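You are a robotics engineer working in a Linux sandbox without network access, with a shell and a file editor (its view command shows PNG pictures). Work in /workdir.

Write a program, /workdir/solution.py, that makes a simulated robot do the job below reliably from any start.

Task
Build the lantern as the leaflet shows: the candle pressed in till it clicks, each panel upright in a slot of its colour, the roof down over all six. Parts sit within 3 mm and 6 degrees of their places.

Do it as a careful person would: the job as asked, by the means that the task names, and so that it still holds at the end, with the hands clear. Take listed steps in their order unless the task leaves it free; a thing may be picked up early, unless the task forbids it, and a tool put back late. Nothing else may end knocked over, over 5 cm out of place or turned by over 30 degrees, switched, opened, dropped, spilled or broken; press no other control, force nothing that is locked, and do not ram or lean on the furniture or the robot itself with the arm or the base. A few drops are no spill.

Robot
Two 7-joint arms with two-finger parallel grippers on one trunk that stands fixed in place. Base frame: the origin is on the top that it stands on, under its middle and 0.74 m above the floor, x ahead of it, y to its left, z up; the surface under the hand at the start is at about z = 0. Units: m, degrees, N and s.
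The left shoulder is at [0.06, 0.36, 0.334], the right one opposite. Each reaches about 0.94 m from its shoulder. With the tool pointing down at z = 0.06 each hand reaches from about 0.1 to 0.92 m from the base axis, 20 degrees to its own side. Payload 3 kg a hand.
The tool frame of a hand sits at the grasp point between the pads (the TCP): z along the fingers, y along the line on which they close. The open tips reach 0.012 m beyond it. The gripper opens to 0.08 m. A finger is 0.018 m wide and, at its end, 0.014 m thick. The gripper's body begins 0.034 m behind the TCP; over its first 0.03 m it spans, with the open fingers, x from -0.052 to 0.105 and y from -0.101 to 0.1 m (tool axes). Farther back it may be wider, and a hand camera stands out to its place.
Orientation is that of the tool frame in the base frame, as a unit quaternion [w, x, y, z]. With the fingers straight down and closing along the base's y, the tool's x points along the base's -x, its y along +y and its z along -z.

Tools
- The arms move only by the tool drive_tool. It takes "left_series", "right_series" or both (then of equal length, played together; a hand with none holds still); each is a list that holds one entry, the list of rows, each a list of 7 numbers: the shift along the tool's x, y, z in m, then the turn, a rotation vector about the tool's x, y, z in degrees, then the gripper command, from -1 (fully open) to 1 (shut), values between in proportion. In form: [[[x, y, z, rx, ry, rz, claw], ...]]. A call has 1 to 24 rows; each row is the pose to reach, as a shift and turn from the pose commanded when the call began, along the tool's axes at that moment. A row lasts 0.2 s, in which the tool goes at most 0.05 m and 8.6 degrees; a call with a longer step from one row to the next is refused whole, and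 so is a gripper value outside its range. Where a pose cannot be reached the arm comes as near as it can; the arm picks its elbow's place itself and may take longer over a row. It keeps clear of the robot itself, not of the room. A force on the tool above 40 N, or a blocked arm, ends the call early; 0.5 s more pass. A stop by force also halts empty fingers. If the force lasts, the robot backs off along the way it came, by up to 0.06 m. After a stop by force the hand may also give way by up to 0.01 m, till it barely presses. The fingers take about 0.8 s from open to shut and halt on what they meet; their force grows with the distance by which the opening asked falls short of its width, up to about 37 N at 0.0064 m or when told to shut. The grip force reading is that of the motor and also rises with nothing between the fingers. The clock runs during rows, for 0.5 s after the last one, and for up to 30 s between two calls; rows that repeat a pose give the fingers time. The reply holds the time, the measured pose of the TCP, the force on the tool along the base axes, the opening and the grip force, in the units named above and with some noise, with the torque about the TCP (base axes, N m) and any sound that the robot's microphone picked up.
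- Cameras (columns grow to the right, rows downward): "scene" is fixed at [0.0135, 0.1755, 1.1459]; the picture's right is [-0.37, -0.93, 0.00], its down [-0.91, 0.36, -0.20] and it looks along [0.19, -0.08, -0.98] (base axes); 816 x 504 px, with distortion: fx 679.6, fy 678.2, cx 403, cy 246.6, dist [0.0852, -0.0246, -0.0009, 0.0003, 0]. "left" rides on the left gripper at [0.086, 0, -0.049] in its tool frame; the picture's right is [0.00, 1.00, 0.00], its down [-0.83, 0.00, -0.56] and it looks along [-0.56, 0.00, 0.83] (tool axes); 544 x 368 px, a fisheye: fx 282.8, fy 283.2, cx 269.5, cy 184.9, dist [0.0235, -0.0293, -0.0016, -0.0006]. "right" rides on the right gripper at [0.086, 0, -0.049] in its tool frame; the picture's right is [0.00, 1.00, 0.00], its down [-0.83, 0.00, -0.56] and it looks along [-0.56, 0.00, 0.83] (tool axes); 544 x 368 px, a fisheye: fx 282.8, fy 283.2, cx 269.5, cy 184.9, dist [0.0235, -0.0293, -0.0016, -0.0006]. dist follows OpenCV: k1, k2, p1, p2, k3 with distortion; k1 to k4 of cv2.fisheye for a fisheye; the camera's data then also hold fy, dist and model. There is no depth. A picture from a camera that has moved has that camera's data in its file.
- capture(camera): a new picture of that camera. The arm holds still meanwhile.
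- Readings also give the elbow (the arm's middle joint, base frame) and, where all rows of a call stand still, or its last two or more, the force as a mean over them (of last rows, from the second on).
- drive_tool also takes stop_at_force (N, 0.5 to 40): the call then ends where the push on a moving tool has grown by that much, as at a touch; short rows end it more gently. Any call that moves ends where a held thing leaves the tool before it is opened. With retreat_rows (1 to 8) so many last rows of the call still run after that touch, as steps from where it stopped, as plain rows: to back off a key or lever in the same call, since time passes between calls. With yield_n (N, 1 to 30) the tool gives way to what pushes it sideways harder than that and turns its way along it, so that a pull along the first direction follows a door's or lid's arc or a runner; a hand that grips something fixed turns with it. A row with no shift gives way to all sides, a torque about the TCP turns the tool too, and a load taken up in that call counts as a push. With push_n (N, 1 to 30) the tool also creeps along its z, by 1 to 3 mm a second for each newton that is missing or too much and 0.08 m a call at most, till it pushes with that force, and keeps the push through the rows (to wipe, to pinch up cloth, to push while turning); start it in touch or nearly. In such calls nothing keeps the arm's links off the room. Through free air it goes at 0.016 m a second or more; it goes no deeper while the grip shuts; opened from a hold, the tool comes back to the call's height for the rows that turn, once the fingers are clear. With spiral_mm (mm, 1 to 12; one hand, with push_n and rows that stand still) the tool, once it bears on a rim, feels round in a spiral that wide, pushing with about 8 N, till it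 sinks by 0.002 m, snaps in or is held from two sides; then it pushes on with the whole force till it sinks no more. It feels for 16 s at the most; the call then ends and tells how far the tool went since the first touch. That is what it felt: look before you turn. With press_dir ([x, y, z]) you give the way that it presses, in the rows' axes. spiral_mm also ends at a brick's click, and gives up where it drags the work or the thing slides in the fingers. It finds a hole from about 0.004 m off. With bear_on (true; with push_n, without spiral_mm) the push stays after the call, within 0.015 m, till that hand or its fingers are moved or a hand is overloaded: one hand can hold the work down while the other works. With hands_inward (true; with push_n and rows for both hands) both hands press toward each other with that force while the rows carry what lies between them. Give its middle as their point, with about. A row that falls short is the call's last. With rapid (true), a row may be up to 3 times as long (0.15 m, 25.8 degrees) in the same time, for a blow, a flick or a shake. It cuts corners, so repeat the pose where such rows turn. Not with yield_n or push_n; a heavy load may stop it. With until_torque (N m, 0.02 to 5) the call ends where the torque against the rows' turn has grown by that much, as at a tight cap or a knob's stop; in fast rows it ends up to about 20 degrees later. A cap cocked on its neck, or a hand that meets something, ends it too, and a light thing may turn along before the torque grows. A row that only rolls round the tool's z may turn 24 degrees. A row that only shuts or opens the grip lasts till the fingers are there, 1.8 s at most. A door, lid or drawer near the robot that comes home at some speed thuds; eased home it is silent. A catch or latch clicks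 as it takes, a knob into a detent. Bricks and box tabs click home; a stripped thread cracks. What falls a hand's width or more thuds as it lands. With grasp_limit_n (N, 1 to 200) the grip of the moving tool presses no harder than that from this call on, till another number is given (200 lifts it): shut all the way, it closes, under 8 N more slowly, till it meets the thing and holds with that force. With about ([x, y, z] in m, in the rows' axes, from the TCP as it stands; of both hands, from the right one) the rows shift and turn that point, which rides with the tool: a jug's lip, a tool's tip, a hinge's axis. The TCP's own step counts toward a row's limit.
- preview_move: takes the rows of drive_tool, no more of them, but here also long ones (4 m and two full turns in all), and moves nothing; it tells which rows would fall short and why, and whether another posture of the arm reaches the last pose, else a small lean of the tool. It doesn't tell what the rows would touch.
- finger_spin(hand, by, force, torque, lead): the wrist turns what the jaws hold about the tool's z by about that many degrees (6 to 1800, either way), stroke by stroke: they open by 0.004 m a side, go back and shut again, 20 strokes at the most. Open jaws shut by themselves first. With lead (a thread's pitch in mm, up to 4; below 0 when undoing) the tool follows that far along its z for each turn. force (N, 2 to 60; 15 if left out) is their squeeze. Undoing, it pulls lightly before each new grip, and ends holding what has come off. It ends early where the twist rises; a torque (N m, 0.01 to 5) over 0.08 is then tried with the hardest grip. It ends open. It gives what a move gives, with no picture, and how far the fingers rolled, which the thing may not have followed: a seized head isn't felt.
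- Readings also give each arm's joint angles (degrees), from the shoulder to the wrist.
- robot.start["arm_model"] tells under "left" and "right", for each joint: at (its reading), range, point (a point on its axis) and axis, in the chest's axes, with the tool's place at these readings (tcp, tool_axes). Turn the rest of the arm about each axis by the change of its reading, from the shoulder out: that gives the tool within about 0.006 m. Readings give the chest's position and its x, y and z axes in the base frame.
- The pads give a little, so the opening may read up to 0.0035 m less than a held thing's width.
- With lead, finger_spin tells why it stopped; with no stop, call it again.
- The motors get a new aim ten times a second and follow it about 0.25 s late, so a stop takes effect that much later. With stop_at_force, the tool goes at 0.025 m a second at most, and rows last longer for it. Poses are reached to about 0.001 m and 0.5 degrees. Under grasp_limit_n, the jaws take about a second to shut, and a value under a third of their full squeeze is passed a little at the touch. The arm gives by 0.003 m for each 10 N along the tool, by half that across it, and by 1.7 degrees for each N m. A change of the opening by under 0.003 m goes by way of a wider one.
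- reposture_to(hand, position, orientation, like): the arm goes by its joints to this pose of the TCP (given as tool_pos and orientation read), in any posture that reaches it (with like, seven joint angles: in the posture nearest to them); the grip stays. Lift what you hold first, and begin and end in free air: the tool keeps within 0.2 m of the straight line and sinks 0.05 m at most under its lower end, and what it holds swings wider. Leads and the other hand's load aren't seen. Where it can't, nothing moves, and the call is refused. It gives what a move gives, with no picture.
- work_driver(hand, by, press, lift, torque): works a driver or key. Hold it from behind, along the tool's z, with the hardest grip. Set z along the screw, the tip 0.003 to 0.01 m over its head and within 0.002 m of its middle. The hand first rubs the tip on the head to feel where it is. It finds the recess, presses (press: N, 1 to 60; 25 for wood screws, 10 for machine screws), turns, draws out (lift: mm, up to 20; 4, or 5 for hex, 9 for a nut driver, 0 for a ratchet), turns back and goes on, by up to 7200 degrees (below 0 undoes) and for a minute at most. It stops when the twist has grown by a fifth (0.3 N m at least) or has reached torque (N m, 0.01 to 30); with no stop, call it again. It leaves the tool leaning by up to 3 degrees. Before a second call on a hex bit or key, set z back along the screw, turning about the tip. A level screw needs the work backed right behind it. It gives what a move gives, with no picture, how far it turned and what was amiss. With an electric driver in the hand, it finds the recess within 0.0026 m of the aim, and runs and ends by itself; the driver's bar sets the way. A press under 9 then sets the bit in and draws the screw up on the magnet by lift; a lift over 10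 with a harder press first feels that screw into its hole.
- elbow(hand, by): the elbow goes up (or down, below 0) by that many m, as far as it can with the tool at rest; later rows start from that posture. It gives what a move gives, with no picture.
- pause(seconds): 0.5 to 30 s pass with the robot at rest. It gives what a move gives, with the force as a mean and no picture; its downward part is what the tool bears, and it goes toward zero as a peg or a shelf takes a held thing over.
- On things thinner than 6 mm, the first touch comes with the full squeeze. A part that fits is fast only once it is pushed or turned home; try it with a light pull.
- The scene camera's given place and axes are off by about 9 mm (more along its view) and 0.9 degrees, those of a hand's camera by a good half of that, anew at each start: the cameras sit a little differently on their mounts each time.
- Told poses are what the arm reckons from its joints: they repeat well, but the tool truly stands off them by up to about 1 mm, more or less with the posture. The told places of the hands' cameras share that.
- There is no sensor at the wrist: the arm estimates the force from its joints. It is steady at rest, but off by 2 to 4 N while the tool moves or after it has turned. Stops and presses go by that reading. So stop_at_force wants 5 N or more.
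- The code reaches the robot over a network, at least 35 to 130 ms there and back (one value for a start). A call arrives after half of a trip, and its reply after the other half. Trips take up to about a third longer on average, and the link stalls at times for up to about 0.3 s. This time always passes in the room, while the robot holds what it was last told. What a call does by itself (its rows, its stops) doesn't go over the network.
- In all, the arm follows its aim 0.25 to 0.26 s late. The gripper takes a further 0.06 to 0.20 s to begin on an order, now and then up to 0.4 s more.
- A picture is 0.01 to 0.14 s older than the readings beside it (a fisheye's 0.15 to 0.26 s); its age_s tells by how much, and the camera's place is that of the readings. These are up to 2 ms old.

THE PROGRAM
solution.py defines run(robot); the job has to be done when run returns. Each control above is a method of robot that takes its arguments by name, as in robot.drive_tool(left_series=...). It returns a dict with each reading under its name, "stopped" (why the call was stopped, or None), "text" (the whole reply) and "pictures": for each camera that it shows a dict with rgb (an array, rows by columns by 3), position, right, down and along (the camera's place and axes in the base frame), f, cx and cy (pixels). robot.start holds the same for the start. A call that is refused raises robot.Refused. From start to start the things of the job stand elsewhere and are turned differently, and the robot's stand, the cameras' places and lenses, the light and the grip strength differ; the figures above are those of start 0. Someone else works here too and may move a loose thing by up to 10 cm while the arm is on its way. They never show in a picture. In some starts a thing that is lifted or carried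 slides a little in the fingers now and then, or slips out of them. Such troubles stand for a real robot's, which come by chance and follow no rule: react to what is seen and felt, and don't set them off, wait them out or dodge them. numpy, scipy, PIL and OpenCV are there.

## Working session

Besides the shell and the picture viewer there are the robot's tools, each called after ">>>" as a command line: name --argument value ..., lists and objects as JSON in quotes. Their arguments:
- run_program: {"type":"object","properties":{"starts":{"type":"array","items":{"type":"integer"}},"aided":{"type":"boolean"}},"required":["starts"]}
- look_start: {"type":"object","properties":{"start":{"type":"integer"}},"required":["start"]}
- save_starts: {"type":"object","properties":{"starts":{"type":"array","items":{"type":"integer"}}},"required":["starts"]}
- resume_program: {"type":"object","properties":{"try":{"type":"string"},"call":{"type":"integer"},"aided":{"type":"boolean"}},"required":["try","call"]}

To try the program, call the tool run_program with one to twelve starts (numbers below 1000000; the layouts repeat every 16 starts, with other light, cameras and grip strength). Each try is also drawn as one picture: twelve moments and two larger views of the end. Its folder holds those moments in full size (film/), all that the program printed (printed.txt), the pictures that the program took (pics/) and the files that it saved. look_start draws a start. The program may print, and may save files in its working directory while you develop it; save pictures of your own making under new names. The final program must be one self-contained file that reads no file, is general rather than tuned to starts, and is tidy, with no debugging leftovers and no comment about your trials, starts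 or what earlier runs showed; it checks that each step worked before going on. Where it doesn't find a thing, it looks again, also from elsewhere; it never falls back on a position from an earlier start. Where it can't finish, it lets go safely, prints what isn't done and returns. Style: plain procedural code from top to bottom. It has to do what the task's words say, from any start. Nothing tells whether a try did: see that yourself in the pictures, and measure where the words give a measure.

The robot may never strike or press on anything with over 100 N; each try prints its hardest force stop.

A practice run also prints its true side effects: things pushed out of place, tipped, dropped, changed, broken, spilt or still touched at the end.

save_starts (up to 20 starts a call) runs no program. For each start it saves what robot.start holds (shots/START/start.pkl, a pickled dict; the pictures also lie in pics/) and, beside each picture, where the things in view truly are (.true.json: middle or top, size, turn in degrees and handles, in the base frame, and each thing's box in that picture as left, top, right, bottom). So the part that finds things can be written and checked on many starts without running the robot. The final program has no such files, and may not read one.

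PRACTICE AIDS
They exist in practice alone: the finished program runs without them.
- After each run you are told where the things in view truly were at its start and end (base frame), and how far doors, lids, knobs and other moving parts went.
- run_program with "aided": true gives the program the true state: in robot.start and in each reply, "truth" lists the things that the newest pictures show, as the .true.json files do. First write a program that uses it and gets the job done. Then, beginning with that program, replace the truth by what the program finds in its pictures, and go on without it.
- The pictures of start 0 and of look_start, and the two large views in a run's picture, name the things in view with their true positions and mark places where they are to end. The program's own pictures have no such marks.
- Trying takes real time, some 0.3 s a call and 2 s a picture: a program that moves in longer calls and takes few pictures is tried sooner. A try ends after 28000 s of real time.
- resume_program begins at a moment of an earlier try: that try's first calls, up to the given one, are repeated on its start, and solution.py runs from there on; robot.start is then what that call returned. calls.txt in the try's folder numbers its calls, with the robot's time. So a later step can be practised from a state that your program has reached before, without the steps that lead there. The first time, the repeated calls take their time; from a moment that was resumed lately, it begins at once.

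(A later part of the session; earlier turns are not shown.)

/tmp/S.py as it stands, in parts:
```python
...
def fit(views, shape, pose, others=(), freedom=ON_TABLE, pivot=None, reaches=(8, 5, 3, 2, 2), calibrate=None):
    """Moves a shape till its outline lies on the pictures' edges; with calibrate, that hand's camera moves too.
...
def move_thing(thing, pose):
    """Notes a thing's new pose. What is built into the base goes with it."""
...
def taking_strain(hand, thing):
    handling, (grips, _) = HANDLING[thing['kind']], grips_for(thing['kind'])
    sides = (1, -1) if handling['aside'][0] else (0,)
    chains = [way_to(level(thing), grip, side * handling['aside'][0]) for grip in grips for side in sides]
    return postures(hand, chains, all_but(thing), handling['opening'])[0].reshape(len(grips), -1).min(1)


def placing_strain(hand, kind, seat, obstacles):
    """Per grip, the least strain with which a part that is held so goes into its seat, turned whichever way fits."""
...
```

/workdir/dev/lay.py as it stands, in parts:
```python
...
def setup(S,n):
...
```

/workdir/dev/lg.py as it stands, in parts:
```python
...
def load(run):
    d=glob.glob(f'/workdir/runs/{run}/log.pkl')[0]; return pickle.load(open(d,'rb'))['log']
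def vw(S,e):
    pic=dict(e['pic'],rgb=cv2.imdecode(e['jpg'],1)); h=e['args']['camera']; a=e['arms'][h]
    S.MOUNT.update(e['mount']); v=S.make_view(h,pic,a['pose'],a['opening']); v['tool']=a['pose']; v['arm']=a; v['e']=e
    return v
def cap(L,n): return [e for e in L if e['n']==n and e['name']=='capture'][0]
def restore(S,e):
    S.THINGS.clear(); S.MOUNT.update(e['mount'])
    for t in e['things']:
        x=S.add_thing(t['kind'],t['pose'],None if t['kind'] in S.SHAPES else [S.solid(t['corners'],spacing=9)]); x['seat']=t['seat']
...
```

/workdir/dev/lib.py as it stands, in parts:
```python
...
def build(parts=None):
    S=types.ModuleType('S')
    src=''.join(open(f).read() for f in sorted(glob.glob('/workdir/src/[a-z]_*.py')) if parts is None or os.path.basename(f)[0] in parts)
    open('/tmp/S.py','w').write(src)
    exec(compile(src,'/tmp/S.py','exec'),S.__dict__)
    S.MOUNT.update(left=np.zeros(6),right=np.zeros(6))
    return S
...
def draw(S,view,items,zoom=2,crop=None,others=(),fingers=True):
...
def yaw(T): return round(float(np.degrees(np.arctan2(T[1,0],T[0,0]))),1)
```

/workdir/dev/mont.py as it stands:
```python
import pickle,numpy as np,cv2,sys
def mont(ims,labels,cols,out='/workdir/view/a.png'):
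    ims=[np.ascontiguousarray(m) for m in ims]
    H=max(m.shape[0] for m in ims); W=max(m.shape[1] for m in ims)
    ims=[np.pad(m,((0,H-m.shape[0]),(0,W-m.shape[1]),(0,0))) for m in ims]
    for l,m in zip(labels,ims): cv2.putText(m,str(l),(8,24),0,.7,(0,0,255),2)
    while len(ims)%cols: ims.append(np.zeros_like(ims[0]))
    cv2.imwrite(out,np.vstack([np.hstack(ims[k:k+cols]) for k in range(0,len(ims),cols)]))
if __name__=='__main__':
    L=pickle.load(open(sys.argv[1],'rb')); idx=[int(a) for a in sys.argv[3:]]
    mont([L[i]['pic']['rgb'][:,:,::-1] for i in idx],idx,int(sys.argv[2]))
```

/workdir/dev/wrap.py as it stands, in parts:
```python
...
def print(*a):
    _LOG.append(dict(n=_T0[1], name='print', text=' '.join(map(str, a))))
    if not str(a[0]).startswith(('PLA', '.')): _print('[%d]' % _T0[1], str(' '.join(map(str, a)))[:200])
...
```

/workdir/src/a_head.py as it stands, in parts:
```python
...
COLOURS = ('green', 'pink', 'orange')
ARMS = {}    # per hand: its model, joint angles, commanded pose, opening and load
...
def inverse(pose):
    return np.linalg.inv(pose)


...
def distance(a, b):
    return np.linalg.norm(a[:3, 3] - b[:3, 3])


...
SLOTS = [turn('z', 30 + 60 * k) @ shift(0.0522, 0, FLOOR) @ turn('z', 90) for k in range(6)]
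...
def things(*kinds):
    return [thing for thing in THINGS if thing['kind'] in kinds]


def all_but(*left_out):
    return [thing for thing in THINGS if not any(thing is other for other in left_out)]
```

```bash
cd /workdir/dev; cat > t1.py <<'E'
from lib import *; from lay import *
import time
S=build(); f=lambda v:'%4.1f'%v if np.isfinite(v) else ' -- '
for n in map(int,sys.argv[1:]):
    setup(S,n); t=time.time()
    for h in S.HANDS: S.ARMS[h]['joints']=np.array([0,-25,-75,135,0,65,-45.])
    P=S.things(*S.COLOURS); B=S.things('base')[0]
    print(n,'take',' | '.join('%s(%.2f,%.2f)'%(p['kind'][0],*p['pose'][:2,3])+' '.join(f(S.taking_strain(h,p).min()) for h in S.HANDS) for p in P))
    print('   slot',' | '.join('%s(%.2f,%.2f)'%(S.COLOURS[k%3][0],*(B['pose']@S.SLOTS[k])[:2,3])+' '.join(f(S.placing_strain(h,'pink',S.SLOTS[k],S.all_but(B)).min()) for h in S.HANDS) for k in range(6)),'%.1fs'%(time.time()-t))
E
export OMP_NUM_THREADS=1; python t1.py 0 1 2 3 4 5 6 7 8 9 10 11 12 13 14 15; python - <<'E'
import sys; sys.path.insert(0,'/workdir/dev')
from lg import *
L=load('016_start6'); ns=[e['n'] for e in L if e['name']=='fit' and e['kind'] and e['kind'][0] in ('pink','green','orange') and len(e['shares'])==1 and e['pose'][2,3]<.01 and abs(e['pose'][1,3]+.15)>.1]
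print(ns)
mont([cv2.resize(cv2.imdecode(cap(L,n)['jpg'],1)[:,:,::-1],None,fx=1.5,fy=1.5) for n in ns[2:6]],ns[2:6],2)
E
```

```text
0 take g(0.25,0.29) --   3.5 | g(0.37,0.43) 2.5  --  | o(0.25,0.37) --   --  | o(0.38,0.25) 1.1  0.4 | p(0.25,0.20) --   0.4 | p(0.38,0.34) 2.9  0.5
   slot g(0.31,0.02) 0.4  0.3 | p(0.36,-0.01) 0.4  0.4 | o(0.40,0.02) 0.3  0.3 | g(0.40,0.07) 0.3  0.4 | p(0.35,0.10) 0.4  0.5 | o(0.31,0.07) 0.8  0.4 2.2s
1 take g(0.14,0.09) 3.9  2.7 | g(0.29,0.24) 6.8  0.4 | o(0.14,0.17) --   1.1 | o(0.31,0.07) 0.3  0.3 | p(0.14,0.00) 1.2  1.7 | p(0.30,0.16) 1.8  0.4
   slot g(0.24,-0.04) 0.4  0.6 | p(0.22,-0.09) 0.5  2.8 | o(0.25,-0.13) 0.5  5.8 | g(0.30,-0.12) 0.4  0.7 | p(0.32,-0.07) 0.3  0.3 | o(0.29,-0.03) 0.4  0.4 1.9s
2 take g(0.28,0.25) --   0.4 | g(0.39,0.34) 2.1  0.5 | o(0.29,0.34) --   0.9 | o(0.39,0.17) 0.3  0.4 | p(0.28,0.17) 3.8  0.4 | p(0.39,0.26) 0.8  0.4
   slot g(0.26,-0.05) 0.4  0.8 | p(0.30,-0.02) 0.3  0.3 | o(0.28,0.03) 0.4  0.3 | g(0.23,0.05) 2.1  0.4 | p(0.20,0.01) 0.7  0.7 | o(0.21,-0.04) 0.4  2.0 2.0s
3 take g(0.21,0.09) 1.4  0.4 | g(0.43,0.21) 0.3  0.5 | o(0.22,0.17) 8.1  0.4 | o(0.35,0.05) 0.3  0.3 | p(0.20,-0.00) 0.3  0.3 | p(0.39,0.13) 0.3  0.4
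   slot g(0.39,-0.21) 0.4  0.4 | p(0.36,-0.17) 0.5  0.9 | o(0.31,-0.18) 0.4  1.9 | g(0.29,-0.23) 0.4  --  | p(0.33,-0.27) 0.6  5.5 | o(0.38,-0.26) 0.5  0.8 2.3s
4 take g(0.27,0.30) --   1.7 | g(0.40,0.31) 0.7  0.5 | o(0.30,0.38) --   1.1 | o(0.43,0.14) 0.3  0.3 | p(0.23,0.22) --   0.6 | p(0.42,0.23) 0.3  0.4
   slot g(0.22,0.01) 0.4  0.4 | p(0.24,0.06) 0.7  0.3 | o(0.20,0.10) 4.3  0.4 | g(0.15,0.10) --   2.9 | p(0.13,0.05) --   --  | o(0.17,0.01) 0.9  1.0 2.1s
5 take g(0.14,0.14) --   2.2 | g(0.39,0.18) 0.3  0.4 | o(0.17,0.22) --   --  | o(0.35,0.01) 0.3  0.3 | p(0.11,0.06) 8.3  5.6 | p(0.37,0.10) 0.3  0.4
   slot g(0.32,-0.24) 0.5  3.3 | p(0.35,-0.19) 0.4  1.3 | o(0.32,-0.15) 0.5  1.5 | g(0.27,-0.15) 0.4  3.0 | p(0.24,-0.19) 0.5  --  | o(0.27,-0.24) 0.5  --  2.1s
6 take g(0.26,0.12) 1.3  0.3 | g(0.38,0.20) 0.4  0.4 | o(0.22,0.20) --   0.4 | o(0.38,0.03) 0.3  0.3 | p(0.29,0.04) 0.3  0.3 | p(0.38,0.11) 0.3  0.4
   slot g(0.33,-0.20) 0.5  3.3 | p(0.37,-0.18) 0.4  0.6 | o(0.38,-0.13) 0.4  0.3 | g(0.34,-0.10) 0.4  0.4 | p(0.30,-0.12) 0.3  0.7 | o(0.29,-0.17) 0.4  6.6 2.5s
7 take g(0.19,0.11) 4.0  0.5 | g(0.37,0.21) 0.7  0.4 | o(0.21,0.19) --   0.4 | o(0.37,0.04) 0.3  0.3 | p(0.17,0.02) 0.4  0.6 | p(0.37,0.13) 0.3  0.4
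   slot g(0.28,-0.13) 0.4  2.2 | p(0.23,-0.14) 0.3  4.5 | o(0.22,-0.19) 1.3  --  | g(0.25,-0.23) 0.5  --  | p(0.30,-0.21) 0.4  3.9 | o(0.32,-0.16) 0.4  2.1 2.0s
8 take g(0.23,0.12) 2.9  0.4 | g(0.35,0.26) 2.8  0.4 | o(0.22,0.21) --   0.4 | o(0.37,0.08) 0.3  0.3 | p(0.25,0.04) 0.4  0.3 | p(0.36,0.17) 0.3  0.4
   slot g(0.20,-0.20) 0.4  --  | p(0.23,-0.16) 0.4  6.4 | o(0.21,-0.11) 0.4  5.8 | g(0.16,-0.11) 3.2  5.7 | p(0.13,-0.15) --   --  | o(0.15,-0.20) --   --  1.8s
9 take g(0.17,0.11) 5.1  0.7 | g(0.35,0.26) 2.3  0.4 | o(0.17,0.20) --   0.7 | o(0.40,0.10) 0.3  0.3 | p(0.18,0.03) 0.4  0.7 | p(0.38,0.18) 0.3  0.4
   slot g(0.12,-0.18) --   --  | p(0.15,-0.22) --   --  | o(0.21,-0.21) 0.4  --  | g(0.23,-0.17) 0.4  7.5 | p(0.20,-0.12) 0.8  7.0 | o(0.14,-0.13) 3.3  8.2 1.7s
10 take g(0.27,0.28) --   0.4 | g(0.38,0.35) 2.5  0.5 | o(0.25,0.37) --   --  | o(0.38,0.17) 0.3  0.4 | p(0.30,0.20) 4.0  0.4 | p(0.38,0.26) 1.0  0.4
   slot g(0.27,-0.17) 0.5  6.4 | p(0.32,-0.15) 0.4  0.9 | o(0.32,-0.10) 0.4  0.4 | g(0.28,-0.07) 0.4  0.6 | p(0.23,-0.09) 0.3  1.2 | o(0.23,-0.14) 0.7  --  1.9s
11 take g(0.28,0.16) 3.6  0.4 | g(0.40,0.29) 0.9  0.5 | o(0.31,0.24) 6.7  0.5 | o(0.39,0.12) 0.3  0.4 | p(0.26,0.08) 0.4  0.4 | p(0.40,0.21) 0.4  0.4
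   slot g(0.35,-0.10) 0.4  0.4 | p(0.31,-0.12) 0.3  0.7 | o(0.30,-0.17) 0.4  6.6 | g(0.35,-0.20) 0.5  1.4 | p(0.39,-0.18) 0.4  0.3 | o(0.40,-0.12) 0.4  0.3 2.1s
12 take g(0.18,0.06) 0.9  0.7 | g(0.40,0.21) 0.3  0.4 | o(0.15,0.14) 8.4  1.0 | o(0.37,0.04) 0.3  0.3 | p(0.21,-0.02) 0.4  0.3 | p(0.39,0.12) 0.3  0.4
   slot g(0.23,-0.18) 0.7  --  | p(0.27,-0.21) 0.5  --  | o(0.32,-0.20) 0.4  2.1 | g(0.33,-0.15) 0.4  1.1 | p(0.29,-0.11) 0.4  1.2 | o(0.24,-0.13) 0.3  2.9 2.0s
13 take g(0.27,0.14) 2.5  0.4 | g(0.39,0.16) 0.3  0.4 | o(0.27,0.23) --   0.4 | o(0.43,-0.01) 0.3  0.3 | p(0.27,0.06) 0.3  0.3 | p(0.41,0.07) 0.3  0.3
   slot g(0.32,-0.15) 0.4  0.9 | p(0.30,-0.20) 0.4  7.3 | o(0.33,-0.24) 0.6  5.0 | g(0.38,-0.24) 0.5  0.7 | p(0.40,-0.19) 0.4  0.3 | o(0.37,-0.15) 0.5  0.4 2.0s
14 take g(0.23,0.16) 5.9  0.4 | g(0.42,0.15) 0.3  0.4 | o(0.21,0.24) --   0.7 | o(0.45,-0.01) 0.3  0.3 | p(0.24,0.07) 0.3  0.3 | p(0.43,0.07) 0.3  0.3
   slot g(0.27,-0.14) 0.3  2.3 | p(0.26,-0.09) 0.4  1.4 | o(0.21,-0.07) 0.4  1.5 | g(0.17,-0.10) 3.2  4.0 | p(0.18,-0.15) 2.2  --  | o(0.23,-0.17) 0.5  --  1.9s
15 take g(0.14,0.01) 1.7  3.6 | g(0.27,0.18) 5.1  0.4 | o(0.12,0.09) 5.7  3.4 | o(0.32,0.02) 0.3  0.3 | p(0.16,-0.07) 2.5  2.3 | p(0.30,0.10) 0.4  0.3
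   slot g(0.25,-0.28) --   --  | p(0.30,-0.29) 0.5  6.6 | o(0.34,-0.26) 0.4  3.6 | g(0.33,-0.21) 0.5  3.7 | p(0.28,-0.19) 0.4  4.9 | o(0.24,-0.23) 0.4  --  2.0s
[98, 120, 146, 169, 192, 219]
```

View /workdir/view/a.png

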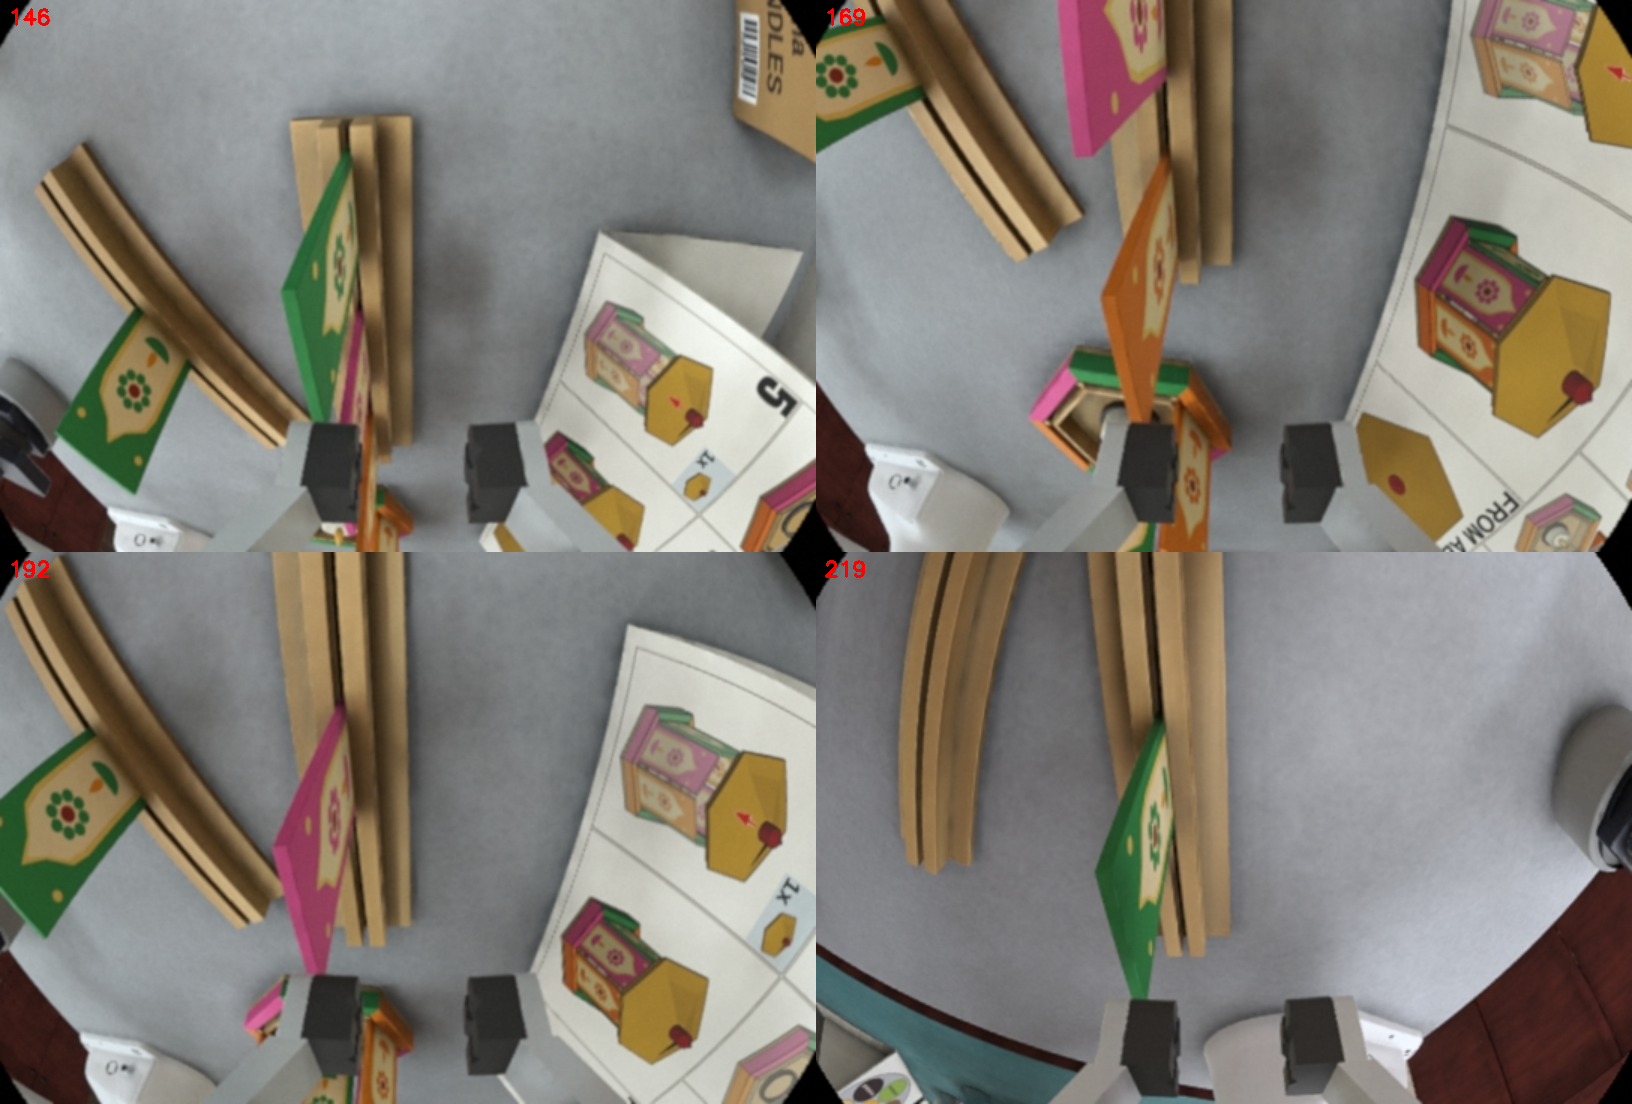

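```bash
cd /workdir/dev; cat > /tmp/c4.py <<'E'
import sys; sys.path.insert(0,'/workdir/dev')
from lg import *
from scipy.spatial.transform import Rotation as R
S=build(); ims=[];lab=[]
for run in ('016_start1','016_start4','016_start5','016_start6'):
    L=load(run); C=[e for e in L if e['name']=='capture']
    for i,e in enumerate(C):
        h=e['args']['camera']; a=e['arms'][h]
        if a['load'] and (a['pose']@a['load']['in_hand'])[2,3]<(.12 if a['load']['kind']=='roof' else .012):
            restore(S,e); v=vw(S,e); B=S.things('base')[0]; T=a['pose']@a['load']['in_hand']; t=min(S.things(a['load']['kind']),key=lambda t:S.distance(t['pose'],T)); t['pose']=T
            p,sh=S.fit([v],B['shape'],B['pose'],S.all_but(B),reaches=(14,9,5,3,2,2)); d=S.inverse(B['pose'])@p
            tr=[x for x in e['reply'].get('truth',[]) if 'base' in x['name']]
            e2=C[i+1]; restore(S,e2); v2=vw(S,e2); B2=S.things('base')[0]; t2=min(S.things(a['load']['kind']),key=lambda t:S.distance(t['pose'],T))
            p2,sh2=S.fit([v2],B2['shape'],B2['pose'],S.all_but(B2),reaches=(14,9,5,3,2,2)); S.move_thing(B2,p2)
            p3,sh3=S.fit([v2],t2['shape'],t2['pose'],S.all_but(t2),np.array([2e-4]*3+[.002]*3),reaches=(4,3,2)); d3=S.inverse(t2['pose'])@p3
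            print(run[4:],e['n'],t['kind'],(d[:2,3]*1e3).round(1),yaw(d),sh.round(2),'after',sh2.round(2),sh3.round(2),(d3[:3,3]*1e3).round(1))
            if run=='016_start6' and len(ims)<8 and t['kind'] in('candle','roof','green'): ims+= [draw(S,v,[(B['shape'],p)],zoom=.9,others=S.all_but(B2)),draw(S,v2,[(t2['shape'],p3)],zoom=.9,others=S.all_but(t2))]; lab+=[e['n'],e2['n']]
mont(ims,lab,4)
E
python /tmp/c4.py
```

```text
start1 74 candle [ 0.2 -0.4] 0.1 [0.82] after [0.87] [1.] [ 0.1 -0.   0. ]
start1 98 orange [ 0.2 -0. ] 0.2 [0.8] after [0.76] [0.84] [-0.   0.1 -0. ]
start1 120 pink [0.  0.2] -0.0 [0.84] after [0.77] [0.64] [ 0.1 -0.1  0. ]
start1 176 green [0.1 0.1] -0.3 [0.68] after [0.69] [0.62] [ 0.1 -0.   0. ]
start1 203 orange [0.2 1. ] -0.4 [0.67] after [0.77] [0.72] [ 0.  -0.1  0. ]
start1 232 pink [ 0.2 -0.4] -0.1 [0.7] after [0.79] [0.67] [ 0.  -0.1  0. ]
start1 258 green [0.3 0.1] 0.1 [0.8] after [0.81] [0.68] [0.2 0.2 0. ]
start1 284 roof [-1.   1.5] -0.3 [0.68] after [0.6] [0.52] [-0.1  0.1  0.1]
start4 136 candle [0.8 0.1] -0.1 [0.62] after [0.61] [0.28] [ 0. -0.  0.]
start4 162 orange [0.1 0. ] 0.2 [0.9] after [0.83] [0.69] [0. 0. 0.]
start4 184 pink [ 0.3 -0.2] -0.1 [0.77] after [0.69] [0.62] [ 0.1 -0.1  0.1]
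start4 208 green [0.1 0.2] -0.0 [0.62] after [0.67] [0.62] [ 0.1 -0.1  0.1]
start4 230 orange [ 0.4 -0.7] -0.0 [0.58] after [0.73] [0.51] [0.  0.1 0. ]
start4 257 green [ 0.3 -0.2] -0.3 [0.61] after [0.66] [0.65] [ 0.2 -0.2  0.1]
start5 126 candle [-0.6 -0.6] -0.2 [0.6] after [0.78] [0.65] [0. 0. 0.]
start5 154 orange [0.2 0.3] 0.1 [0.71] after [0.76] [0.75] [ 0.  -0.1 -0. ]
start5 181 pink [ 0.1 -0.2] -0.1 [0.5] after [0.5] [0.57] [-0.1 -0.   0.1]
start5 203 green [-0.4  0.3] 0.8 [0.56] after [0.48] [0.45] [-0.1 -0.   0.1]
start5 225 orange [-0.2 -0.1] 0.4 [0.55] after [0.58] [0.46] [-0.2 -0.4 -0. ]
start5 250 pink [0.3 0.3] -0.2 [0.59] after [0.84] [0.68] [-0.2  0.2  0. ]
start5 279 green [-0.7  0. ] -0.1 [0.75] after [0.77] [0.68] [ 0. -0.  0.]
start5 302 roof [-0.  0.] -0.0 [0.] after [0.71] [0.51] [ 0.3 -0.   0.2]
start6 84 candle [-0.2 -0.5] 0.5 [0.61] after [0.78] [0.17] [-0. -0.  0.]
start6 111 orange [-0.2  0.2] -0.0 [0.62] after [0.54] [0.53] [-0.1  0.  -0. ]
start6 133 pink [0.  0.1] -0.2 [0.75] after [0.7] [0.67] [-0. -0. -0.]
start6 160 green [ 0.1 -0.6] 0.2 [0.53] after [0.6] [0.42] [-0.1  0.   0.1]
start6 183 orange [ 0.1 -0.2] -0.1 [0.66] after [0.73] [0.69] [-0.  -0.1  0.1]
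start6 205 pink [0.3 0.1] -0.2 [0.62] after [0.83] [0.65] [-0.  -0.   0.1]
start6 232 green [ 0.1 -0.2] 0.1 [0.6] after [0.63] [0.62] [ 0. -0.  0.]
start6 257 roof [ 0.2 -0.6] -0.1 [0.73] after [0.72] [0.17] [ 0. -0. -0.]
```

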